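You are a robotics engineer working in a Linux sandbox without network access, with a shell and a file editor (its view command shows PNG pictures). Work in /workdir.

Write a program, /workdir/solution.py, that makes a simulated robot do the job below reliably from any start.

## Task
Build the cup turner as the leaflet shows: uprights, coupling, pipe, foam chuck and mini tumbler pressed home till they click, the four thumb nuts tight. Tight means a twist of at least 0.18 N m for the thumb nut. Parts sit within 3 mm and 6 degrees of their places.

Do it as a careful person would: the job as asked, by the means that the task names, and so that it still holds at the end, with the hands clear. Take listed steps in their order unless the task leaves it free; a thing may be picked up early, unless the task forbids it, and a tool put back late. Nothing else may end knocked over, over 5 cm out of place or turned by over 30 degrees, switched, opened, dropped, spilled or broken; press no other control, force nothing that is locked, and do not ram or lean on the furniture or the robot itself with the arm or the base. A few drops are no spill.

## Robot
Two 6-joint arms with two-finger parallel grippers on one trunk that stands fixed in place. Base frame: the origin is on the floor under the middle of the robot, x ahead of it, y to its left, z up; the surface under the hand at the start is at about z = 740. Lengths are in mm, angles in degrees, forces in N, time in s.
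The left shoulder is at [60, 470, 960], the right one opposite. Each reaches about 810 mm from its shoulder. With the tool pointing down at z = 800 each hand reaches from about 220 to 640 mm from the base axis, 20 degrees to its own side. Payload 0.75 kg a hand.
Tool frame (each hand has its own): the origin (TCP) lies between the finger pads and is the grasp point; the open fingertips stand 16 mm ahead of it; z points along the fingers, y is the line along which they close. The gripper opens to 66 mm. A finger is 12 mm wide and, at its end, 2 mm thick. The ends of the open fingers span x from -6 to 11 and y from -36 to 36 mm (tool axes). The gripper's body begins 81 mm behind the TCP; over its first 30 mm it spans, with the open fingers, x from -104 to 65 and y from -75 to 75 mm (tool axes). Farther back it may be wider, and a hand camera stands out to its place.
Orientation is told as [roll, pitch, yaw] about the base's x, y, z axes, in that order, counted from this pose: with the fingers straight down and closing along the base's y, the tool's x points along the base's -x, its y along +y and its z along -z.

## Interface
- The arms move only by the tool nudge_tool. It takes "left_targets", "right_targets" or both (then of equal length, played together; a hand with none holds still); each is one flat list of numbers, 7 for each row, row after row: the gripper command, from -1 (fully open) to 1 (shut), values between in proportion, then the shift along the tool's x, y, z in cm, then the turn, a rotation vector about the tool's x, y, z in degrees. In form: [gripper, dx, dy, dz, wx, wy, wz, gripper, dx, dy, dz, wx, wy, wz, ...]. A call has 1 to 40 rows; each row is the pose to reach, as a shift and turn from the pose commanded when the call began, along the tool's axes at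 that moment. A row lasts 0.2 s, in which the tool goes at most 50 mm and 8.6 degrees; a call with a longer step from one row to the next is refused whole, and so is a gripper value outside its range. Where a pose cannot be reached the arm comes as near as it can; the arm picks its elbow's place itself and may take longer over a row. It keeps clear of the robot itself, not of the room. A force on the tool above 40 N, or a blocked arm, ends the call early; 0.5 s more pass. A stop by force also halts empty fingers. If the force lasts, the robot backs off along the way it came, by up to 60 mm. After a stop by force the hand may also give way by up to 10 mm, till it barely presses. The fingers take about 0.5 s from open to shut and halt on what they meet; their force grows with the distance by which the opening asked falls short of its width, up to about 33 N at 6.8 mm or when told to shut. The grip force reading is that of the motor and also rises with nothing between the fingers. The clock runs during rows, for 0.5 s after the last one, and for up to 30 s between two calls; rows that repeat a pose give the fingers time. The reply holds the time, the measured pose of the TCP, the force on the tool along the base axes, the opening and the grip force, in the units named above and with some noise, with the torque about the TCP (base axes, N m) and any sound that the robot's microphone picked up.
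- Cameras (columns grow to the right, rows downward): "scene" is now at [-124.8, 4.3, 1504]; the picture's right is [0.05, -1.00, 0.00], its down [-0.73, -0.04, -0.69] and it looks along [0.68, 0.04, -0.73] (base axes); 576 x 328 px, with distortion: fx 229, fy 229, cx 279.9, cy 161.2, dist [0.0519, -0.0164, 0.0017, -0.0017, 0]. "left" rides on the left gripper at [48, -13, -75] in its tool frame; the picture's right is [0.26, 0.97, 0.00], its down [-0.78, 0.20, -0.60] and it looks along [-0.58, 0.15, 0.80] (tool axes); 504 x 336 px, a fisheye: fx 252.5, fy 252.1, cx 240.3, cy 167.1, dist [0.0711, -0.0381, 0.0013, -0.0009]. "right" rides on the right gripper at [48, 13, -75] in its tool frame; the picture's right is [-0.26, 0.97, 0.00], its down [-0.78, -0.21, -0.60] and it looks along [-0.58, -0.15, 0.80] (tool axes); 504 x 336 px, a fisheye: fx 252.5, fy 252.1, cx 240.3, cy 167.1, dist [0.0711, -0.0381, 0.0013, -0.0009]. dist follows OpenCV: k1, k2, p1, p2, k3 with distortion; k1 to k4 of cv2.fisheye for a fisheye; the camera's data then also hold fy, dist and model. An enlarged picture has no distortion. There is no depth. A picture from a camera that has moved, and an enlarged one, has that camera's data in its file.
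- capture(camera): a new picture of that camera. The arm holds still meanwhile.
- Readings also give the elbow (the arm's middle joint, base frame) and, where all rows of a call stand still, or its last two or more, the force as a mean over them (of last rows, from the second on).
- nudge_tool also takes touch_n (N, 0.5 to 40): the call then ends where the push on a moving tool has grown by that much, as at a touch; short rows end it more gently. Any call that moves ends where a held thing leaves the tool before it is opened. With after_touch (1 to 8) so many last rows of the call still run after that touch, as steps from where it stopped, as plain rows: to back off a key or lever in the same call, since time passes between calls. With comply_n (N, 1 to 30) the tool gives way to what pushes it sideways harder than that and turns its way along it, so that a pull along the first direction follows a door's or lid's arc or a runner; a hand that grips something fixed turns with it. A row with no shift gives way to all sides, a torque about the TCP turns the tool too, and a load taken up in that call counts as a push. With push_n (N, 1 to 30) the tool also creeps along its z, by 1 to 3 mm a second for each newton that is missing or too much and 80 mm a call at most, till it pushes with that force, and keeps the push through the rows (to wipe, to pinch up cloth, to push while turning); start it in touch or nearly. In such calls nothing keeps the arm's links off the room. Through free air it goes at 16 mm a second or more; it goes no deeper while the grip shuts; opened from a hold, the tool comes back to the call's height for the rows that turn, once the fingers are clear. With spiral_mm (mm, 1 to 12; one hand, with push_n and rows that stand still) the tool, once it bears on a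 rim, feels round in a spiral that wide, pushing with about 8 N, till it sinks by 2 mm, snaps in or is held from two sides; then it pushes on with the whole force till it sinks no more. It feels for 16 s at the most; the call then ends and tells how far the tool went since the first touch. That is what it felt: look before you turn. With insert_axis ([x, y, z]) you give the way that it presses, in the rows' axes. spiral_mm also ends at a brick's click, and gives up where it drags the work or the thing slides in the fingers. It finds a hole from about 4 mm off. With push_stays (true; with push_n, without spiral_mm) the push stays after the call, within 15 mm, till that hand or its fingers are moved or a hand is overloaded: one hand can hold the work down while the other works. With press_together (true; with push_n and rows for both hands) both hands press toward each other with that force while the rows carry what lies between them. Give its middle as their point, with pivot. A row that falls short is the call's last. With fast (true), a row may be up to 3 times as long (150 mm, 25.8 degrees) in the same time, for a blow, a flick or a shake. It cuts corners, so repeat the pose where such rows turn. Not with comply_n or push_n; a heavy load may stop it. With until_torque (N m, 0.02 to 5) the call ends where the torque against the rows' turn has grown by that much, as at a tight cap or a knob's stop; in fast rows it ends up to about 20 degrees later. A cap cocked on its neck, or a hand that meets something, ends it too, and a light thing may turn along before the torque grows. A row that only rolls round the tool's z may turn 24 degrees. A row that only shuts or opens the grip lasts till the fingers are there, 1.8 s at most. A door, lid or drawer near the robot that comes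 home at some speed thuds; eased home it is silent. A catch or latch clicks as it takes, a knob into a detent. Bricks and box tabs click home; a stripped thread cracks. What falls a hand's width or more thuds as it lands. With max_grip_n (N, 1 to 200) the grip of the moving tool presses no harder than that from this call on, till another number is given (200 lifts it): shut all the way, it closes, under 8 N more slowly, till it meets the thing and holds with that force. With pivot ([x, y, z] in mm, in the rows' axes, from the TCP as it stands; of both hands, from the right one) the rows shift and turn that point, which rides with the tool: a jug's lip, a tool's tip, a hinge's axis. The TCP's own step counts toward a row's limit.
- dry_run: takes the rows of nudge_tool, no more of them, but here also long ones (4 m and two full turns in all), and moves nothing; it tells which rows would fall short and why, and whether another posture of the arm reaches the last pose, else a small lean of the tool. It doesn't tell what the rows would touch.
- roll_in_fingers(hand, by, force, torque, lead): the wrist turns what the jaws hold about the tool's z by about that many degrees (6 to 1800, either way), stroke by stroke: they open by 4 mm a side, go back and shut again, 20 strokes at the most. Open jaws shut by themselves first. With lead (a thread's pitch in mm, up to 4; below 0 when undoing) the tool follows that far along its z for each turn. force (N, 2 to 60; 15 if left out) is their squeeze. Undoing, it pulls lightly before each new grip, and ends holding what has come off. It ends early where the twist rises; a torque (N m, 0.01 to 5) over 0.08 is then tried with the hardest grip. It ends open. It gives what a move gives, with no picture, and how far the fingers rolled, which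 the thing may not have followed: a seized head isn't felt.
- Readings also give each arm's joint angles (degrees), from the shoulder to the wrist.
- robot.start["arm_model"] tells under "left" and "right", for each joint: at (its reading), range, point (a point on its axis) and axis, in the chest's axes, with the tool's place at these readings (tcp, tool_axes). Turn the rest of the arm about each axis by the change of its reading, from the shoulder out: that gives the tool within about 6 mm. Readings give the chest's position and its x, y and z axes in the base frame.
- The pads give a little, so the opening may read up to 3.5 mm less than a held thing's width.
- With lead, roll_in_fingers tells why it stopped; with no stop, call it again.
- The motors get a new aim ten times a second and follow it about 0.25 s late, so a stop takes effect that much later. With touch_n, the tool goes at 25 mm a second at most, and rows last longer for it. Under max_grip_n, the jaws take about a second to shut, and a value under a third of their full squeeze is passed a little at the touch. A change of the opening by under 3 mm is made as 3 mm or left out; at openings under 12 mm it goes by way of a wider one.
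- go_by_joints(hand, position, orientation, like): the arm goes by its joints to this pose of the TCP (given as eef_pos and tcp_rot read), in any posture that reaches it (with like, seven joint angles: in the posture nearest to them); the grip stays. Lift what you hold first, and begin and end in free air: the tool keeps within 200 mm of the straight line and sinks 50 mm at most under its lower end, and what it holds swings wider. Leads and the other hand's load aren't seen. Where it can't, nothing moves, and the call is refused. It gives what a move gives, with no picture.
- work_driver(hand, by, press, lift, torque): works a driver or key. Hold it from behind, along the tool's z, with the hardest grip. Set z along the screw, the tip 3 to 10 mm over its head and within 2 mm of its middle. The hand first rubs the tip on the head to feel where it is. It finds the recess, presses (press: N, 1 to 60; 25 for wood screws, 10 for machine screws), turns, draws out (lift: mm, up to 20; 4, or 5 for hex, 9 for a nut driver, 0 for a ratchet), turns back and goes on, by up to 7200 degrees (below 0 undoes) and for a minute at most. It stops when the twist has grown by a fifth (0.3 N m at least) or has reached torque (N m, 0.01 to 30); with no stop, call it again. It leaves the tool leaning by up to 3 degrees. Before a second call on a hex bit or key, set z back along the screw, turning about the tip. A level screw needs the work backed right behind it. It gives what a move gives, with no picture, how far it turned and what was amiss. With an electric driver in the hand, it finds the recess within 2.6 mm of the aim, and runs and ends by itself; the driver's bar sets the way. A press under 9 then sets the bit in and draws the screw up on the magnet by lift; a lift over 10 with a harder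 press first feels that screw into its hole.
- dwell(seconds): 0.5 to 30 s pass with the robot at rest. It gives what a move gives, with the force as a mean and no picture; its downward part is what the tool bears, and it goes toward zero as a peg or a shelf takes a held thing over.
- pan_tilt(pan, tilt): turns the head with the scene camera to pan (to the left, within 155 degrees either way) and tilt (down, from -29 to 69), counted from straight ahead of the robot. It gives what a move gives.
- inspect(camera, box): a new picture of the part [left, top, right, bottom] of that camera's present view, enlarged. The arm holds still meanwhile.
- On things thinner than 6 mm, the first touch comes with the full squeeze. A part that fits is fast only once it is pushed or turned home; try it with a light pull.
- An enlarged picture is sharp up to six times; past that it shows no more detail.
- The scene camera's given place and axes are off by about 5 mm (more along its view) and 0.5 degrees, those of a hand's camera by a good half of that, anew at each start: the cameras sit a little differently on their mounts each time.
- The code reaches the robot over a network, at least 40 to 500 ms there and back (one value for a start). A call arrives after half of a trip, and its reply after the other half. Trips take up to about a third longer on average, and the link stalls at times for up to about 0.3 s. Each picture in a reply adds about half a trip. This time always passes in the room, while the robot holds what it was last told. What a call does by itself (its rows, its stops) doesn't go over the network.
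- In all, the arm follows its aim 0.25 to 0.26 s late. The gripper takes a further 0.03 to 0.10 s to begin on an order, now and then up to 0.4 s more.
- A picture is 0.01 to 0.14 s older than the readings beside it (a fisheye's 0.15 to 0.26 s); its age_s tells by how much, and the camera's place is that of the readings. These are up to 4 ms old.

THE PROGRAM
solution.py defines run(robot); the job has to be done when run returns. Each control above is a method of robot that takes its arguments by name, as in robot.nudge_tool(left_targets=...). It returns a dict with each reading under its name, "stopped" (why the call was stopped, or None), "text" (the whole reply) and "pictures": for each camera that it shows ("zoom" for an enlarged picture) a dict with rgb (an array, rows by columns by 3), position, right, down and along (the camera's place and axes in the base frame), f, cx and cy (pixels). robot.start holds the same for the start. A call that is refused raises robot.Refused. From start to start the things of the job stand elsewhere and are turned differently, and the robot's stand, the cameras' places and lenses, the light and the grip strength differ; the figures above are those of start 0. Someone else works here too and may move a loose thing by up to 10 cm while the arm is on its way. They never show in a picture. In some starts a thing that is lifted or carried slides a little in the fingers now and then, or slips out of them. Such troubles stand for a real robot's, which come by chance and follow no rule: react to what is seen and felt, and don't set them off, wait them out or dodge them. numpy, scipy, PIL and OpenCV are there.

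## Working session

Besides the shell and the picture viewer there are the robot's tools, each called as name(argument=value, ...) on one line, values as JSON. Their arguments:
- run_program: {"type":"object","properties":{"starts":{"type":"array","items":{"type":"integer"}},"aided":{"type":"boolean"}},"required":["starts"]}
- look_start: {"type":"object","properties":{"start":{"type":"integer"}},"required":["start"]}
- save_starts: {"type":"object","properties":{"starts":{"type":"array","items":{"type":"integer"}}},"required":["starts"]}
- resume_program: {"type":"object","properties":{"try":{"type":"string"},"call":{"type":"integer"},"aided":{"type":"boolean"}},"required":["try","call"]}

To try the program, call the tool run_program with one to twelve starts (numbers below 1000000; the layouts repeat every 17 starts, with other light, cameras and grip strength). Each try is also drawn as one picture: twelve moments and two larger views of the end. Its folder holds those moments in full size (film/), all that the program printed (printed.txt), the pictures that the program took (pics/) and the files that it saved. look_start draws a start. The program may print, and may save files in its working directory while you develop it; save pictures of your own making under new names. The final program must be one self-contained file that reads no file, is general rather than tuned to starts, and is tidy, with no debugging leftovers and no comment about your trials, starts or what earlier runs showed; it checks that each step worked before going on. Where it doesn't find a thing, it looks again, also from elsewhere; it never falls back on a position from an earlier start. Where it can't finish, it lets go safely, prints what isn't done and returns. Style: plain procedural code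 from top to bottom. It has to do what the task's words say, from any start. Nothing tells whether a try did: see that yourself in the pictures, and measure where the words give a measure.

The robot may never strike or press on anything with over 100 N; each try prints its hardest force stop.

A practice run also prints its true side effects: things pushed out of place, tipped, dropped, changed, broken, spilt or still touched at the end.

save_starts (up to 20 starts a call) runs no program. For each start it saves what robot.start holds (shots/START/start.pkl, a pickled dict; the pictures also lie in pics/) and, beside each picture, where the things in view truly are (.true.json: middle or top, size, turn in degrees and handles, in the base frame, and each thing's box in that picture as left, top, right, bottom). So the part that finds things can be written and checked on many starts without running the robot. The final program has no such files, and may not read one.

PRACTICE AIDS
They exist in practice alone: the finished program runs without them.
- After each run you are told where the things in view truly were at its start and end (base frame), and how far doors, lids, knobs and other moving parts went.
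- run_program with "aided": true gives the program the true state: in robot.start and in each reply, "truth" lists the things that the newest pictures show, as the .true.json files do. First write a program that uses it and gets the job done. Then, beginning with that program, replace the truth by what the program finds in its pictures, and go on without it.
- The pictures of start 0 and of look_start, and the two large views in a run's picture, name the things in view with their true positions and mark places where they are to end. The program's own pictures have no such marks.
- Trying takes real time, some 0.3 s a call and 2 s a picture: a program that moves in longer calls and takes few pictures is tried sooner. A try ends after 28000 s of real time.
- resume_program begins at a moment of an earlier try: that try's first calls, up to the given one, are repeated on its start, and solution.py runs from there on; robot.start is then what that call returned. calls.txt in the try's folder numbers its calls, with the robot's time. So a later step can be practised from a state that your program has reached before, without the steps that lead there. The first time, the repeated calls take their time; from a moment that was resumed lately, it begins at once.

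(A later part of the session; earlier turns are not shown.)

```bash
cd /workdir; cat src/a_head.py src/m_run.py; cat dev.py; cat tools/ed.py
```

```text
"""Builds the cup turner in the order of its leaflet.

Lengths are in mm and angles in degrees. A pose is a 4 x 4 matrix; most helpers also take stacks of poses.
Every part has a solid model, whose edges are fitted to enlarged pictures to tell where the part is.
"""
import contextlib
import itertools

import cv2
import numpy as np
from scipy.spatial import ConvexHull
from scipy.spatial.transform import Rotation

X, Y, Z = np.eye(3)
HANDS = ("left", "right")

world = {}      # the robot, the table, the cameras' data and the list of things
arms = {}       # for each hand: its calibration, its last command and reading, and what it holds


class Setback(Exception):
    """A step did not go as planned."""


class OutOfReach(Setback):
    """No hand can do what is needed from where things stand."""


class Lost(Setback):
    """A thing is not where it was thought to be; raising this marks it as lost."""

    def __init__(self, message, thing):
        super().__init__(message)
        thing["lost"] = True


# ---------------------------------------------------------------- poses

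def norm(v):
    return np.linalg.norm(v, axis=-1)


def unit(v):
    return v / (norm(v)[..., None] + 1e-12)


def pose(rotation=np.eye(3), position=(0, 0, 0)):
    T = np.zeros(np.broadcast_shapes(np.shape(rotation)[:-2], np.shape(position)[:-1]) + (4, 4))
    T[..., :3, :3], T[..., :3, 3], T[..., 3, 3] = rotation, position, 1
    return T


def shift(*offset):
    return pose(position=offset[0] if len(offset) == 1 else offset)


def spin(axis, degrees):
    """The rotation matrices for one angle or many."""
    return Rotation.from_rotvec(np.multiply.outer(degrees, unit(np.asarray(axis, float))), degrees=True).as_matrix()


def turn(axis, degrees, centre=(0, 0, 0)):
    R = spin(axis, degrees)
    return pose(R, centre - R @ centre)


def inverse(T):
    return np.linalg.inv(T)


def apply(T, points):
    points = np.asarray(points, float)
    if points.ndim == 1:
        return T[..., :3, :3] @ points + T[..., :3, 3]
    return points @ np.swapaxes(T[..., :3, :3], -1, -2) + T[..., None, :3, 3]


def from_vector(v):
    """The pose of a shift v[:3] and a rotation vector v[3:]."""
    return pose(Rotation.from_rotvec(v[..., 3:], degrees=True).as_matrix(), v[..., :3])


def to_vector(T):
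    return np.concatenate([T[..., :3, 3], Rotation.from_matrix(T[..., :3, :3]).as_rotvec(degrees=True)], -1)


def moved(T, pivot, step):
    """Pose T after a shift step[:3] and a turn step[3:] about the pivot."""
    return shift(pivot) @ from_vector(step) @ shift(-pivot) @ T


def step_between(A, B, point):
    """The step that takes pose A to pose B, counted at a point of the moving frame."""
    return np.r_[apply(B, point) - apply(A, point), to_vector(B @ inverse(A))[3:]]


def angle_between(a, b):
    return np.degrees(np.arccos(np.clip((unit(a) * unit(b)).sum(-1), -1, 1)))


def aligning(a, b, centre=(0, 0, 0)):
    """The shortest turn about centre that takes direction a to direction b."""
    axis = np.cross(a, b)
    return turn(axis if norm(axis) > 1e-6 else np.cross(a, Y if abs(a[1]) < 0.9 else X), angle_between(a, b), centre)


def heading(T):
    return np.degrees(np.arctan2(T[..., 1, 0], T[..., 0, 0]))


def wrapped(degrees):
    return (degrees + 180) % 360 - 180


# ---------------------------------------------------------------- the job

def new_seat(kind, place, depth, way=DOWNWARD, click=False, play=0.7, short=0.8, lean=0.0):
    """Where a part goes on the base. It goes in along a way for some depth, with some play, and is let go a little short.
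    A lean holds its far end up meanwhile."""
    return dict(kind=kind, place=place, depth=depth, way=way, click=click, play=play, short=short, lean=lean, shunned=[])


def clamped(x, clamp, height, stud):
    """The seats of a clamp, its washers and its nuts."""
    return ([new_seat(clamp, shift(x, 0, AXIS_Z), stud)]
            + [new_seat("washer", shift(x, s * STUD_Y, AXIS_Z + height), stud - height, short=4) for s in SIDES]
            + [new_seat("thumb nut", shift(x, s * STUD_Y, AXIS_Z + height + 3), stud - height - 3, short=4) for s in SIDES])


SEATS = [
    *[new_seat("cord peg", shift(PEG_X, s * PEG_Y, 4), BASE_TOP - 4) for s in SIDES],
    new_seat("drip pan", shift(PAN_X, 0, BASE_TOP), 4, play=1),
    new_seat("motor upright", shift(MOTOR_X, 0, BASE_TOP), TENON, click=True),
    new_seat("pipe upright", shift(PIPE_X, 0, BASE_TOP), TENON, click=True),
    new_seat("motor", shift(MOTOR_X - 11, 0, AXIS_Z) @ LYING, 25),
    *clamped(MOTOR_X, "motor clamp", 36, 53),
    new_seat("coupling", shift(-107, 0, AXIS_Z - 0.7) @ LYING, 13, ENDWISE, True),
    new_seat("pipe", shift(-87, 0, AXIS_Z - 0.7) @ LYING, 13, ENDWISE, True, lean=2),
    *clamped(PIPE_X, "pipe clamp", 22, 39),
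    new_seat("foam chuck", shift(68.5, 0, AXIS_Z) @ LYING, 30, ENDWISE, True, 1),
    new_seat("tumbler", shift(35.5, 0, AXIS_Z) @ LYING, 77, ENDWISE, True, 1),
]


def survey():
    world["things"].clear()
    survey_table()
    calibrate()
    survey_parts()


def draw_back(hand):
    """Takes the strain off an arm. Unless it has a part in its fingers, it lets go and leaves what it is close to."""
    arm = arms[hand]
    relax(hand)
    if arm["held"] and arm["held"]["kind"] != "base":
        with contextlib.suppress(Lost):
            check_hold(hand)
            return
    if arm["held"] or arm["squeeze"] > 8 and arm["opening"] > 4:
        let_go(hand)
    elif arm_gaps(hand, joints(hand)[None], arm["opening"], standing_things()).min() < 8:
        glide(hand, tool_pose(hand) @ shift(0, 0, -25), 60)


def regroup():
    """After a setback: frees the hands and looks for what is lost."""
    for hand in HANDS:
        with contextlib.suppress(Setback):
            draw_back(hand)
    if any(thing["lost"] for thing in world["things"]) or not any(arm["held"] for arm in arms.values()):
        for hand in HANDS:
            park(hand)
    if any(thing["lost"] for thing in world["things"]) and len(world["table shade"]) > 2:
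        for kind in TRAYS:
            check_tray(the(kind))
        find_lost()


def persist(step, *arguments, tries=8):
    for attempt in range(tries):
        try:
            if attempt:
                regroup()
            return step(*arguments)
        except Setback as setback:
            print(f"Setback: {setback}.")
    raise Setback(f"it failed {tries} times")


def next_step(seats):
    """Fills the first of the seats. A place of the base from which that proves out of reach is shunned from then on."""
    if "seat" not in spare(seats[0]):
        move_base(seats)
    try:
        mount(seats[0])
    except OutOfReach:
        seats[0]["shunned"].append(the("base")["pose"][:2, 3])
        raise


def run(robot):
    undone = list(SEATS)
    try:
        wake(robot)
        persist(survey, tries=3)
        while undone:
            persist(next_step, undone)
            undone.pop(0)
    except (Setback, robot.Refused) as reason:
        print(f"Giving up, as {reason}.")
    for step, hand in itertools.product((draw_back, put_away, park), HANDS):
        with contextlib.suppress(Setback, robot.Refused):
            step(hand)
    if undone or clicks_owed() > 0:
        print("Not done:", ", ".join(seat["kind"] for seat in undone) or "a push fit has not clicked")
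    else:
        print("The cup turner is built.")
"""development helpers: logging of pictures and fits"""
import os; os.environ['OMP_NUM_THREADS']=os.environ['OPENBLAS_NUM_THREADS']='1'
import sys,time,pickle,importlib.util,shutil; sys.path[:0]=['/workdir/tools']
import numpy as np,cv2,viz
cv2.setNumThreads(1); np.set_printoptions(suppress=True,linewidth=170,precision=1)
def load():
    shutil.copy('/workdir/core.py','core_used.py')
    sp=importlib.util.spec_from_file_location('core','core_used.py'); S=importlib.util.module_from_spec(sp); sp.loader.exec_module(S); return S
LOG=open('log.txt','w',buffering=1) if '/runs/' in os.getcwd() and not os.path.exists('log.txt') else sys.stdout; T0=time.time(); st=dict(calls=0,t=0,n=0,truth={},last=None)
def log(*a): print(f"[{st['calls']} {st['t']:.0f}s]",*a,file=LOG)
class Spy:
    def __init__(s,r): s.r=r; s.start=r.start; s.Refused=r.Refused
    def __getattr__(s,n):
        def f(**k):
            t=time.time(); r=getattr(s.r,n)(**k); st['real_'+n]=st.get('real_'+n,0)+time.time()-t; st['n_'+n]=st.get('n_'+n,0)+1; st['calls']+=1; st['t']=r.get('t',st['t']) or st['t']
            if 'truth' in r and n in('capture','inspect'): st['truth']=r['truth']
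            if n not in('capture','inspect'):
                st['last']=r
                extra=[l for l in r['text'].split('\n') if l and not l.startswith(('t:','left_','right_','chest','head','left joints allow','right joints allow','stops so far'))]
                if extra or r['stopped']: log('  >>',n,r['stopped'],extra)
            return r
        return f
def show(S,view,items,label):
    st['n']+=1; os.makedirs('ov',exist_ok=True)
    cv2.imwrite(f"ov/{st['n']:03d}.jpg",viz.overlay(S,view,items,1,f"{st['n']} {label}"),[1,92])
def name(S,m): return next((k for k,v in S.MODELS.items() if v is m),'group')
def pack(S,m):
    if m is S.PALM: return 'PALM'
    if 'members' in m: return [(pack(S,c),T) for c,T in m['members']]
    return next(([k] for k,v in S.MODELS.items() if v is m),None) and name(S,m) or [f is m for f in S.FINGERS].index(True)
def unpack(S,p): return S.PALM if p=='PALM' else S.group([(unpack(S,c),T) for c,T in p]) if isinstance(p,list) else S.MODELS[p] if isinstance(p,str) else S.FINGERS[p]
def truth_of(kind):
    key={'washer':'thick washer','motor':'gear motor','coupling':'brass coupling','pipe':'turner pipe','base':'turner base','group':'turner base','tumbler':'mini tumbler'}.get(kind,kind)
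    return [(t['centre'],t.get('yaw'),t.get('tilt')) for t in st['truth'] or [] if t['name']==key]
def watch(S,keep=True):
    fn,se=S.fit_near,S.search
    def dump(view,**k):
        if keep: pickle.dump(dict(pic=dict(rgb=view['raw'],f=view['f'],cx=view['centre'][0],cy=view['centre'][1]),camera=view['camera'],name=view['name'],tools={h:(S.tool_pose(h),S.arms[h]['opening']) for h in S.HANDS},**k),open(f"ov/{st['n']:03d}.pkl",'wb'))
    pr=S.prepare; S.prepare=lambda p,c:dict(pr(p,c),raw=p['rgb'])
    def fit_near(views,m,T,d):
        t0=time.process_time(); f=fn(views,m,T,d); e=S.step_between(T,f['pose'],m['middle']); nm=name(S,m)
        if nm=='group': nm='base+' if m['members'][0][0] is S.MODELS['base'] else 'fingers'
        tr=truth_of(nm); mid=S.apply(f['pose'],m['middle'])
        extra=('TRUE',min(tr,key=lambda t:S.norm(mid-t[0])),mid) if tr and 'members' not in m else ()
        for view in views:
            l=f"{nm} {view['name']} sc {f['score']:.2f} su {f['surprise']:.0f}"
            show(S,view,[(m,f['pose'])],l+f"\n{e}"); dump(view,model=pack(S,m),T=T,doubt=d,fit=f,covers=[(pack(S,c),P,fr) for c,P,fr in view['covers']])
        log(f"  #{st['n']}",nm,'+'.join(v['name'] for v in views),f"sc {f['score']:.2f} su {f['surprise']:.0f}",e,*extra,'%.1fs'%(time.process_time()-t0)); return f
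    def search(view,th,spot,reach,tint):
        t=time.process_time(); f=se(view,th,spot,reach,tint); m=S.model_of(th); l=f"search {th['kind']} {view['name']} sc {f['score']:.2f} su {f['surprise']:.0f}"
        show(S,view,[(m,f['pose'])] if 'pose' in f else [],l); log(f"  #{st['n']}",l,*( (S.apply(f['pose'],m['middle']),'up',f['pose'][2,:3].round(2).tolist()) if 'pose' in f else ()),'%.1fs'%(time.process_time()-t))
        dump(view,kind=th['kind'],index=[t is th for t in S.world['things']].index(True),spot=spot,reach=reach,fit=f,world={k:v for k,v in S.world.items() if k not in('robot','lenses')},arms=S.arms); return f
    S.fit_near,S.search=fit_near,search
def replay(S,fn):
    d=pickle.load(open(fn,'rb')); d['view']=dict(S.prepare(d['pic'],d['camera']),name=d['name'])
    if 'model' in d: d['model']=unpack(S,d['model']); d['view']['covers']=[(unpack(S,c),P,fr) for c,P,fr in d['covers']]
    return d
def save(S,tag):
    w={k:v for k,v in S.world.items() if k!='robot'}; pickle.dump((w,S.arms,st['calls']),open(f'state_{tag}.pkl','wb')); log('SAVED',tag,'real %.0f cpu %.0f'%(time.time()-T0,time.process_time()),{k:round(v) for k,v in st.items() if k[:5]=='real_' or k[:2]=='n_'})
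def restore(S,robot,fn):
    w,a,st['calls']=pickle.load(open(fn,'rb')); S.world.update(w,robot=robot,clicks=0); S.arms.update(a)
def use(S,g): g.update({k:v for k,v in vars(S).items() if not k.startswith('__')})
def note(S,h,tag,*a):
    A=S.arms[h]; r=st['last']; log(tag,'tcp',S.tool_pose(h)[:3,3],'F',A['force'],'M',np.round(r[h+'_wrist_torque'],2).tolist(),'w',A['opening'],'g',A['squeeze'],*a)
def trace(S):
    pl,se,tr=S.plan,S.settle,S.travel
    def plan(th,seat):
        t=time.process_time(); r=pl(th,seat); h,g,p,T=r
        log('PLAN',th['kind'],h,'w',g['width'],'firm' if g['firm'] else '','seat' if p is seat else 'air' if 'divide' in p else 'stop' if 'cost' in p else 'here','tcp',T[:3,3],'z',T[:3,2].round(2).tolist(),'x',T[:3,0].round(2).tolist(),'%.1fs'%(time.process_time()-t)); return r
    def settle(h,T,p,*a):
        n=st['calls']; se(h,T,p,*a); log('  settle',st['calls']-n,S.step_between(T,S.tool_pose(h),p))
    S.plan,S.settle=plan,settle
    def wrap(n,after):
        f=getattr(S,n)
        def g(*a,**k):
            r=f(*a,**k); after(r,*a); return r
        setattr(S,n,g)
    wrap('set_opening',lambda r,h,w:w==0 and note(S,h,'  shut'))
    wrap('work_in',lambda r,h,*a:note(S,h,'  work_in left %.1f'%r))
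    def pushed(r,h,path,lead,force,hp):
        log('  push n%d f%.0f'%(len(path),S.norm(force)),'miss',S.step_between(S.arm_poses(h,path[-1])[0],S.tool_pose(h),lead),'tcp',S.tool_pose(h)[:3,3],'F',S.arms[h]['force'],*(('help',S.tool_pose(hp)[:3,3],S.arms[hp]['force']) if hp else ()))
    wrap('push_through',pushed)
    wrap('roll',lambda r,h,by,w,*a:w==0 and log('  roll %.0f'%by,r,'j5 %.1f dq %.1f twist %.2f w %.1f'%(S.arms[h]['read'][5],(S.arms[h]['read']-S.arms[h]['aim'])[5],S.arms[h]['twist'],S.arms[h]['opening']),S.tool_pose(h)[:3,3]))
    wrap('hold_down',lambda r,h,*a:note(S,h,'  hold_down'))
    wrap('check_seat',lambda r,h,th,seat:log('  check_seat',r,S.to_vector(S.inverse(S.seated(th,seat))@th['pose'])))
    wrap('station',lambda r:log('station',r[:3,3],'base',S.the('base')['pose'][:3,3],round(S.heading(S.the('base')['pose']))))
def sub(fn,a,b):
    fn='/workdir/'+fn; s=open(fn).read(); assert s.count(a)==1,(fn,a,s.count(a)); open(fn,'w').write(s.replace(a,b))
def cut(fn,a,b,new):
    """replace from marker a up to (not including) marker b (None = end)"""
    fn='/workdir/'+fn; s=open(fn).read(); i=s.index(a); j=len(s) if b is None else s.index(b,i+1); open(fn,'w').write(s[:i]+new+s[j:])
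```

```bash
cd /workdir; cat src/b_solids.py src/c_parts.py src/d_vision.py
```

```text
# ---------------------------------------------------------------- solid models

CELL = 0.2
AXES = {"x": [1, 2, 0], "y": [2, 0, 1], "z": [0, 1, 2]}


def distance_field(outline):
    corner = outline.min(0) - 10
    size = np.ceil((outline.max(0) + 10 - corner) / CELL).astype(int)
    inside = np.zeros(size[::-1], np.uint8)
    cv2.fillPoly(inside, [np.round((outline - corner) / CELL * 16).astype(np.int32)], 1, shift=4)
    field = cv2.distanceTransform(1 - inside, cv2.DIST_L2, 5) - cv2.distanceTransform(inside, cv2.DIST_L2, 5)
    return corner, (field + inside) * CELL


def prism(axis, outline, low, high, cut=False):
    """An outline drawn across an axis (y-z for x, z-x for y, x-y for z), reaching from low to high along it."""
    outline = np.array(outline, float)
    rings = np.stack([np.c_[outline, np.full(len(outline), float(h))] for h in (low, high)])
    return dict(order=AXES[axis], centre=None, span=(low, high), field=distance_field(outline), rings=rings, cut=cut)


def lathe(axis, profile, centre=(0, 0)):
    """A body of revolution; its profile lists (place along the axis, radius)."""
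    profile = np.array(profile, float)
    rings = np.stack([np.c_[arc(centre, r, 0, 352.5, 48), np.full(48, h)] for h, r in profile])
    outline = np.r_[profile, profile[::-1] * [1, -1]]
    return dict(order=AXES[axis], centre=np.array(centre, float), field=distance_field(outline), rings=rings, cut=False)


def wedge(near, far):
    """A convex body between two matching rings of corners."""
    rings = np.array([near, far], float)
    return dict(order=AXES["z"], planes=ConvexHull(rings.reshape(-1, 3)).equations, rings=rings, cut=False)


def box(x, y, z, cut=False):
    return prism("z", [(x[0], y[0]), (x[1], y[0]), (x[1], y[1]), (x[0], y[1])], *z, cut)


def rod(axis, radius, low, high, centre=(0, 0), cut=False):
    return prism(axis, arc(centre, radius, 0, 352.5, 48), low, high, cut)


def arc(centre, radius, first, last, count=17):
    a = np.radians(np.linspace(first, last, count))
    return np.c_[np.cos(a), np.sin(a)] * radius + centre


def rounded(half_x, half_y, radius):
    signs = [(1, 1), (-1, 1), (-1, -1), (1, -1)]
    return np.vstack([arc(np.multiply(s, (half_x - radius, half_y - radius)), radius, 90 * k, 90 * k + 90, 7)
                      for k, s in enumerate(signs)])


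def piece_distance(piece, points):
    if "planes" in piece:
        return (points @ piece["planes"][:, :3].T + piece["planes"][:, 3]).max(-1)
    a, b, c = (points[..., k] for k in piece["order"])
    if piece["centre"] is not None:
        a, b = c, np.hypot(a - piece["centre"][0], b - piece["centre"][1])
    corner, field = piece["field"]
    a, b = (a - corner[0]) / CELL, (b - corner[1]) / CELL
    i, j = np.clip(a, 0, field.shape[1] - 1), np.clip(b, 0, field.shape[0] - 1)
    d = field[(j + 0.5).astype(int), (i + 0.5).astype(int)] + CELL * np.hypot(a - i, b - j)
    if piece["centre"] is not None:
        return d
    beyond = np.maximum(piece["span"][0] - c, c - piece["span"][1])
    return np.where(np.minimum(d, beyond) > 0, np.hypot(d, beyond), np.maximum(d, beyond))


def distance(model, points):
    """Signed distance of points, given in the model's frame, from its surface."""
    total = np.full(points.shape[:-1], 1e3)
    for piece in model["pieces"]:
        d = piece_distance(piece, points)
        total = np.maximum(total, -d) if piece["cut"] else np.minimum(total, d)
    return total


def piece_edges(piece, step):
    """Points along the edges of a piece's mesh: place, direction and the normals of the two faces that meet there."""
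    ring = piece["rings"][..., np.argsort(piece["order"])]
    onward = np.roll(ring, -1, 1)
    faces = unit(np.cross(onward[1:] - ring[:-1], ring[1:] - onward[:-1]))
    cap = unit(np.cross(ring[0], onward[0]).sum(0)) * np.ones_like(ring[:1])
    capped = np.r_[cap, -faces, -cap]
    lines = [(ring, onward, capped[:-1], capped[1:]), (ring[:-1], ring[1:], faces, np.roll(faces, 1, 1))]
    first, last, left, right = (np.concatenate([line[k].reshape(-1, 3) for line in lines]) for k in range(4))
    length = norm(last - first)
    ends = np.cumsum(length)
    places = np.arange(step / 2, ends[-1], step)
    k = np.searchsorted(ends, places)
    points = last[k] + (first - last)[k] * ((ends[k] - places) / length[k])[:, None]
    return points, unit(last - first)[k], left[k], right[k]


def with_bounds(model, points):
    low, high = points.min(0), points.max(0)
    return dict(model, low=low, high=high, middle=(low + high) / 2, radius=norm(high - low) / 2,
                corners=np.array(list(itertools.product(*zip(low, high)))))


def solid(pieces, step=1.0, shown=lambda points: True):
    """A model made of pieces that are added or cut away in turn; shown picks the edges that pictures show well."""
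    for piece in pieces:
        if piece["cut"]:
            beyond = (piece["rings"] + [[-0.5 * Z], [0.5 * Z]])[..., np.argsort(piece["order"])]
            mouths = np.median(distance(dict(pieces=pieces[:1]), beyond), 1) > 0
            piece["span"] = piece["span"] + mouths * np.array([-30, 30])
    edges = [piece_edges(piece, step) for piece in pieces]
    points, along, left, right = (np.concatenate(column) for column in zip(*edges))
    circle = arc((0, 0), 0.7, 11.25, 348.75, 16)
    around = points[:, None] + circle[:, :1] * left[:, None] + circle[:, 1:] * np.cross(along, left)[:, None]
    filled = (distance(dict(pieces=pieces), around) < 0).mean(1)
    sharp = (left * right).sum(1) < 0.85
    square = (left * right).sum(1) < 0.3
    cut = np.concatenate([np.full(len(e[0]), piece["cut"]) for e, piece in zip(edges, pieces)])
    real = (filled > 0.05) & (filled < 0.95) & ~(square & (np.abs(filled - 0.5) < 0.1)) & (sharp | ~cut)
    k = real & shown(points)
    return with_bounds(dict(pieces=pieces, points=points[k], along=along[k], left=left[k], right=right[k], sharp=sharp[k],
                            length=np.full(k.sum(), step), hull=points[real][ConvexHull(points[real]).vertices]), points[real])


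def group(members):
    """One model for several (model, pose) that move together."""
    model = dict(members=members)
    for key in ("points", "hull"):
        model[key] = np.concatenate([apply(T, m[key]) for m, T in members])
    for key in ("along", "left", "right"):
        model[key] = np.concatenate([m[key] @ T[:3, :3].T for m, T in members])
    for key in ("sharp", "length"):
        model[key] = np.concatenate([m[key] for m, _ in members])
    return with_bounds(model, model["hull"])


def hidden_by(model, place, points, eye, fringe=-0.3):
    """Which points a model at a place hides from the eye; a fringe widens it."""
    if "members" in model:
        return np.any([hidden_by(m, place @ T, points, eye, fringe) for m, T in model["members"]], 0)
    points, eye = apply(inverse(place), points), apply(inverse(place), eye)
    way = eye - points
    way[np.abs(way) < 1e-6] = 1e-6
    a, b = (model["low"] - 1 - points) / way, (model["high"] + 1 - points) / way
    enter = np.maximum(np.minimum(a, b).max(1), 0.8 / norm(way))
    leave = np.minimum(np.maximum(a, b).min(1), 1)
    hidden = leave > enter
    if hidden.any():
        shares = enter[hidden, None] + (leave - enter)[hidden, None] * np.linspace(0, 1, 30) ** 1.5
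        samples = points[hidden, None] + shares[..., None] * way[hidden, None]
        hidden[hidden] = distance(model, samples).min(1) < fringe
    return hidden


# ---------------------------------------------------------------- the parts

BASE_TOP, AXIS_HEIGHT, TENON, STUD_Y = 22.0, 79.7, 16.0, 40.0
MOTOR_X, PIPE_X, PAN_X, PEG_X, PEG_Y = -125.0, -8.0, 85.0, -65.5, 48.0
SIDES = (1, -1)


def off_the_ground(points):
    return points[:, 2] > 0.5


def base_model():
    pieces = [box((-160, 160), (-65, 65), (0, BASE_TOP))]
    pieces += [box((x - half, x + half), (-30.35, 30.35), (BASE_TOP - TENON, BASE_TOP), True) for x, half in ((MOTOR_X, 16.4), (PIPE_X, 10.4))]
    for s in SIDES:
        pieces += [rod("z", 4.4, 4, BASE_TOP, (PEG_X, s * PEG_Y), True),
                   box(sorted((PAN_X + s * 56.8, PAN_X + s * 61.8)), (-21.6, 21.6), (BASE_TOP, 26)),
                   box((PAN_X - 39.6, PAN_X + 39.6), sorted((s * 30, s * 35)), (BASE_TOP, 26))]
    return solid(pieces, 1.5, off_the_ground)


def upright_model(layers, height):
    """An upright of layers (from x, to x, the groove's radius), with two studs."""
    side = np.array([(28, -TENON), (30, 2 - TENON), (30, 0), (50, 0), (50, AXIS_HEIGHT)])
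    pieces = [prism("x", np.r_[side, arc((0, AXIS_HEIGHT), groove, 0, -180), side[::-1] * [-1, 1]], low, high) for low, high, groove in layers]
    top = height - TENON
    return solid(pieces + [lathe("z", [(AXIS_HEIGHT, 3), (top - 1, 3), (top, 2.2)], (0, s * STUD_Y)) for s in SIDES])


def clamp_model(half, height, groove):
    outline = np.r_[[(50, 0), (50, height), (-50, height), (-50, 0)], arc((0, 0), groove, 180, 0)]
    return solid([prism("x", outline, -half, half)] + [rod("z", 3.75, 0, height, (0, s * STUD_Y), True) for s in SIDES])


def nut_model():
    star = arc((0, 0), 1, 0, 355, 72) * (14.25 + 1.25 * np.cos(np.radians(30 * np.arange(72))))[:, None]
    return solid([prism("z", star, 7.6, 16), rod("z", 8, 0, 7.6), rod("z", 3.15, 0, 16, cut=True)], 0.5)


def round_model(profile, bore=None, step=1.0):
    """A part that is round about z; a bore (radius, depth) opens at z = 0."""
    return solid([lathe("z", profile)] + ([rod("z", bore[0], 0, bore[1], cut=True)] if bore else []), step)


def tray_model(holders):
    pieces = [prism("z", rounded(115, 150, 2), 0, 9)]
    pieces += [box((x - a, x + a), (y - b, y + b), (9, height)) for x, y, a, b, height in holders]
    return solid(pieces, 3, lambda points: (points[:, 2] > 8) & (np.abs(points[:, :2] / [113, 148]).max(1) > 1))


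MODELS = {
    "leaflet": solid([prism("y", [(0, 0), (262, 152), (0, 250)], -212, 212)], 4, lambda points: points[:, 0] < 0.6 * points[:, 2] + 2),
    "base": base_model(),
    "cord peg": round_model([(0, 3), (1, 4), (69, 4), (70, 3)]),
    "drip pan": solid([prism("z", rounded(55, 28, 5), 0, 18), prism("z", rounded(53, 26, 3), 2, 18, True)]),
    "motor upright": upright_model([(-16, -11.7, 14.1), (-11.7, 11.7, 25.7), (11.7, 16, 14.1)], 149),
    "pipe upright": upright_model([(-10, 10, 11.2)], 135),
    "motor": round_model([(0, 23.4), (1.6, 25), (20.4, 25), (22, 23.4), (22, 4.9), (29, 4.9), (29, 3.45), (41, 3.45), (42, 2.5)]),
    "motor clamp": clamp_model(16, 36, 25.5),
    "pipe clamp": clamp_model(10, 22, 11.2),
    "washer": round_model([(0, 8.2), (3, 8.2)], (3.85, 3), 0.4),
    "thumb nut": nut_model(),
    "coupling": round_model([(0, 9), (20, 9), (20, 7.5), (29, 7.5), (32, 5.9)], (4.2, 14), 0.5),
    "pipe": round_model([(0, 13.3), (19.5, 13.3), (19.5, 10.7), (183, 10.7), (185, 9.2)], (8, 185), 1.5),
    "foam chuck": round_model([(0, 22), (38, 22), (44, 18.6)], (11.5, 30)),
    "tumbler": round_model([(0, 27), (79, 27), (82, 24)], (24, 77)),
    "left tray": tray_model([(x, 89, 3, 30, 23) for x in (-100, -60, -22, 6)] + [(69, 89, 10, 30, 25), (63, -31, 8.5, 14, 27)]),
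    "right tray": tray_model([(74, -50, 34, 13, 21)] + [(x, -120, 6, 6, 14) for x in (-81, -27, 27, 81)]
                             + [(x, 38, 3, 28, 26) for x in (-86, -62, 18, 77)] + [(x, 116, 3, 15, 27) for x in (-65, 63)]),
}

# How many turns about its z leave a part as it was.
ROUND = 24
SYMMETRY = {"left tray": 2, "right tray": 2, "drip pan": 2, "motor upright": 2, "pipe upright": 2, "motor clamp": 2, "pipe clamp": 2,
            "thumb nut": 6, **dict.fromkeys(("cord peg", "motor", "washer", "coupling", "pipe", "foam chuck", "tumbler"), ROUND)}

# The ways a part can lie: which of its directions is up.
UPRIGHT, INVERTED, ON_FACE, ON_EDGE = (0, 0, 1), (0, 0, -1), (1, 0, 0), (0, 1, 0)
RESTS = {
    **dict.fromkeys(("leaflet", "base", "left tray", "right tray", "washer"), [UPRIGHT]),
    **dict.fromkeys(("motor upright", "pipe upright"), [UPRIGHT, ON_FACE, ON_EDGE]),
    **dict.fromkeys(("motor clamp", "pipe clamp"), [UPRIGHT, INVERTED, ON_FACE, ON_EDGE]),
    **dict.fromkeys(("coupling", "foam chuck", "tumbler"), [ON_FACE, UPRIGHT, INVERTED]),
    "drip pan": [UPRIGHT, INVERTED, ON_EDGE, ON_FACE], "cord peg": [ON_FACE, UPRIGHT], "pipe": [(1, 0, 0.015)],
    "motor": [ON_FACE, UPRIGHT, (0.69, 0, -0.72)], "thumb nut": [UPRIGHT, INVERTED, ON_EDGE, (0, 0.81, 0.59)],
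}

LYING = turn(Y, 90)

# Where the parts are kept, in their tray's frame.
TRAYS = {
    "left tray": [("motor upright", shift(-80, 89, 9 + TENON)), ("pipe upright", shift(-8, 89, 9 + TENON)),
                  ("motor", shift(48, 89, 37) @ LYING), ("coupling", shift(53, -31, 30) @ LYING),
                  ("motor clamp", shift(-80, -31, 9)), ("pipe clamp", shift(-8, -31, 9))]
                 + [("washer", shift(x, -123, 19)) for x in (-81, -27, 27, 81)],
    "right tray": [("drip pan", shift(-50, -50, 9)), ("foam chuck", shift(-95, 38, 35) @ LYING),
                   ("tumbler", shift(5, 38, 40) @ LYING), ("pipe", shift(-96, 116, 32) @ LYING)]
                  + [("cord peg", shift(x, -50, 11)) for x in (56, 92)]
                  + [("thumb nut", shift(x, -120, 14)) for x in (-81, -27, 27, 81)],
}

FINGER_X, FINGER_TIP = 3.0, 16.0
TIP = np.array([FINGER_X, 0, FINGER_TIP])


def finger_section(side, back):
    """The corners of a shut finger's cross-section, some way back from its tip."""
    inner, outer = (4.73 + 0.36 * back, 0.1 + 0.099 * back), (4.73 + 0.208 * back, 2.5 + 0.421 * back)
    corners = [(FINGER_X + s * half, side * y, FINGER_TIP - back) for s, (half, y) in ((-1, inner), (1, inner), (1, outer), (-1, outer))]
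    return corners[::-side]


FINGERS = [solid([wedge(finger_section(s, 0), finger_section(s, 60)), box((-25, 31), sorted((6 * s, 32 * s)), (-75, -42))],
                 0.5, lambda points: points[:, 2] > -25) for s in SIDES]
PALM = solid([box((-22, 22), (-75, 75), (-97, -72)), box((-112, 15), (-28, 28), (-135, -85)), box((38, 58), (-23, 23), (-90, -70)),
              box((-38, 38), (-38, 38), (-230, -97))], 8)


def fingers(opening):
    return group([(model, shift(0, s * opening / 2, 0)) for model, s in zip(FINGERS, SIDES)])


# ---------------------------------------------------------------- fitting models to pictures

def camera_pose(picture):
    axes = np.array([picture["right"], picture["down"], picture["along"]], float).T
    return pose(Rotation.from_matrix(axes).as_matrix(), picture["position"])


def prepare(picture, camera):
    """A view: an enlarged picture with its slopes and thinned edges. The soft rims of shadows are played down."""
    smooth = cv2.GaussianBlur(picture["rgb"].astype(np.float32), (0, 0), 1.1)
    level = smooth - 0.8 * cv2.GaussianBlur(smooth, (0, 0), 3.0)
    scale = 1 / (8 * np.sqrt(120 * (cv2.blur(cv2.blur(smooth.mean(2), (21, 21)), (21, 21)) + 20)))[..., None]
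    gx, gy = cv2.Sobel(level, -1, 1, 0) * scale, cv2.Sobel(level, -1, 0, 1) * scale
    xx, xy, yy = (cv2.GaussianBlur((a * b).sum(2), (0, 0), 0.7) for a, b in ((gx, gx), (gx, gy), (gy, gy)))
    strength = np.sqrt(np.hypot(xx - yy, 2 * xy))
    grain = max(float(np.median(np.sqrt(xx + yy))), 0.0015)
    twice = np.arctan2(2 * xy, xx - yy)
    u, v = np.meshgrid(np.arange(level.shape[1], dtype=np.float32), np.arange(level.shape[0], dtype=np.float32))
    du, dv = np.cos(twice / 2), np.sin(twice / 2)
    ridge = np.all([strength >= cv2.remap(strength, u + s * du, v + s * dv, cv2.INTER_LINEAR) for s in SIDES], 0)
    weight = ridge * strength ** 2 / (strength ** 2 + (3 * grain) ** 2)
    return dict(rgb=smooth, f=picture["f"], centre=np.array([picture["cx"], picture["cy"]]), camera=camera,
                size=np.array(level.shape[1::-1]), slopes=(gx, gy), grain=grain, blurred={}, covers=(),
                edges=np.dstack([weight * np.cos(twice), weight * np.sin(twice)]).astype(np.float32))


def project(view, points):
    local = apply(inverse(view["camera"]), points)
    return local[..., :2] / np.maximum(local[..., 2:], 1) * view["f"] + view["centre"]


def in_picture(view, pixels):
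    return np.all((pixels > 3) & (pixels < view["size"] - 4), -1)


def sample(image, pixels):
    pixels = pixels.astype(np.float32)
    return cv2.remap(image, pixels[..., 0], pixels[..., 1], cv2.INTER_LINEAR, borderMode=cv2.BORDER_REPLICATE)


def visible_edges(view, model, T, limit=800):
    """Indices of the model's edge points that show when it has pose T; the view's covers are (model, pose, fringe)."""
    eye = view["camera"][:3, 3]
    way = apply(inverse(T), eye) - model["points"]
    outline = (way * model["left"]).sum(1) * (way * model["right"]).sum(1) < 0
    k = np.flatnonzero(model["sharp"] | outline)
    k = k[in_picture(view, project(view, apply(T, model["points"][k])))]
    k = k[np.linspace(0, len(k) - 1, min(len(k), limit)).astype(int)]
    for cover, place, fringe in [*view["covers"], (model, T, -0.3)]:
        k = k[~hidden_by(cover, place, apply(T, model["points"][k]), eye, fringe)]
    return k


def edge_normals(view, model, T, k):
    """Edge points, their pixels, the edges' normals there and the share of the picture's edges that each stands for."""
    points = apply(T, model["points"][k])
    pixels = project(view, points)
    along = project(view, points + model["along"][k] @ T[:3, :3].T) - pixels
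    length = norm(along) * model["length"][k]
    return points, pixels, unit(along)[:, ::-1] * [1, -1], length / length.sum()


def nearest_edges(view, pixels, normals, spread):
    """For each pixel, how far along its normal the likeliest edge of the picture lies, and how clear that is."""
    steps = np.arange(-np.ceil(2.5 * spread) - 1, np.ceil(2.5 * spread) + 1.1)
    line = pixels[:, None] + steps[:, None] * normals[:, None]
    gx, gy = (sum(sample(g, line + side * normals[:, None, ::-1] * [1, -1]) for side in (-2, 0, 2)) / 3 for g in view["slopes"])
    nx, ny = normals.T[:, :, None, None].astype(np.float32)
    across, lengthwise = norm(gx * nx + gy * ny), norm(gx * ny - gy * nx)
    before, here, after = across[:, :-2], across[:, 1:-1], across[:, 2:]
    place = steps[1:-1] + np.clip(0.5 * (before - after) / np.minimum(before + after - 2 * here, -1e-9), -0.5, 0.5)
    strength = np.maximum(here - 2 * lengthwise[:, 1:-1], 0) * (here >= before) * (here > after)
    appeal = np.sqrt(strength) * np.exp(-0.5 * (place / spread) ** 2)
    best = np.arange(len(pixels)), appeal.argmax(1)
    return place[best], strength[best] ** 2 / (strength[best] ** 2 + (2.5 * view["grain"]) ** 2)


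def pixel_rates(view, points, normals, pivot):
    """How far edge points move along their normals in the picture for each component of a step."""
    local = apply(inverse(view["camera"]), points)
    depth = local[:, 2:]
    rate = np.c_[normals, -(normals * local[:, :2]).sum(1, keepdims=True) / depth] * view["f"] / depth
    rate = rate @ view["camera"][:3, :3].T
    return np.c_[rate, np.radians(np.cross(points - pivot, rate))]


def doubt_of(shifts, turns, axes=np.eye(4)):
    """The covariance of a step, from its spreads along and about a frame's axes."""
    R = np.kron(np.eye(2), axes[:3, :3])
    return R @ np.diag(np.r_[np.ones(3) * shifts, np.ones(3) * turns] ** 2) @ R.T


def edge_evidence(view, model, T, k, spread):
    """For the edge points k: their rates, their gaps to the picture's edges, how clear those are, and their shares."""
    points, pixels, normals, share = edge_normals(view, model, T, k)
    return pixel_rates(view, points, normals, apply(T, model["middle"])), *nearest_edges(view, pixels, normals, spread), share


def refine(views, model, guess, doubt, start=None, spreads=(5, 3, 2, 1.3, 1, 1)):
    """Fits the model's edges in one view or more. doubt is the covariance of a step from the guess, about the model's middle."""
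    T = guess if start is None else start
    prior = np.linalg.inv(doubt)
    for n, spread in enumerate(spreads):
        if n % 3 == 0:
            shown = [(view, k) for view in views for k in [visible_edges(view, model, T)] if len(k) >= 12]
        if not shown:
            return dict(pose=guess, score=0.0, doubt=doubt, surprise=0.0)
        rates, gap, clarity, share = (np.concatenate(column) for column in zip(*[edge_evidence(view, model, T, k, spread) for view, k in shown]))
        so_far, step = step_between(guess, T, model["middle"]), np.zeros(6)
        for _ in range(3):
            weight = 60 * share * clarity / (1 + ((gap - rates @ step) / (0.6 * spread)) ** 2) ** 2 / (0.6 * spread) ** 2
            evidence = rates.T @ (rates * weight[:, None])
            step = np.linalg.solve(evidence + prior, rates.T @ (weight * gap) - prior @ so_far)
        T = moved(T, apply(T, model["middle"]), step)
    agreement = clarity * np.exp(-0.5 * ((gap - rates @ step) / 0.9) ** 2)
    return dict(pose=T, score=float(share @ agreement) / len(shown), doubt=np.linalg.inv(evidence + prior),
                surprise=float((so_far + step) @ prior @ (so_far + step)))


def best_shifts(view, model, T, reach, count=2, blur=2.0):
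    """Scores and poses near T, shifted across the line of sight by up to reach mm, at which the edges agree best."""
    k = visible_edges(view, model, T, 220)
    if len(k) < 12:
        return []
    _, pixels, normals, share = edge_normals(view, model, T, k)
    if blur not in view["blurred"]:
        view["blurred"][blur] = cv2.GaussianBlur(view["edges"], (0, 0), blur)[::2, ::2] * blur * 2.5
    per_mm = view["f"] / apply(inverse(view["camera"]) @ T, model["middle"])[2]
    half = int(np.clip(reach * per_mm / 2, 1, 70)) + 1
    field = np.pad(view["blurred"][blur], ((half, half), (half, half), (0, 0)))
    windows = np.lib.stride_tricks.sliding_window_view(field, (2 * half + 1, 2 * half + 1), (0, 1))
    u, v = np.round(pixels / 2).astype(int).T
    twice = np.c_[normals[:, 0] ** 2 - normals[:, 1] ** 2, 2 * normals[:, 0] * normals[:, 1]]
    score = np.tensordot((twice * share[:, None]).astype(np.float32), windows[v, u], 2)
    rows, columns = np.nonzero(score >= cv2.dilate(score, np.ones((5, 5), np.uint8)))
    best = np.argsort(-score[rows, columns])[:count]
    return [(score[row, column], shift(view["camera"][:3, :2] @ [column - half, row - half] * 2 / per_mm) @ T)
            for row, column in zip(rows[best], columns[best])]
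```

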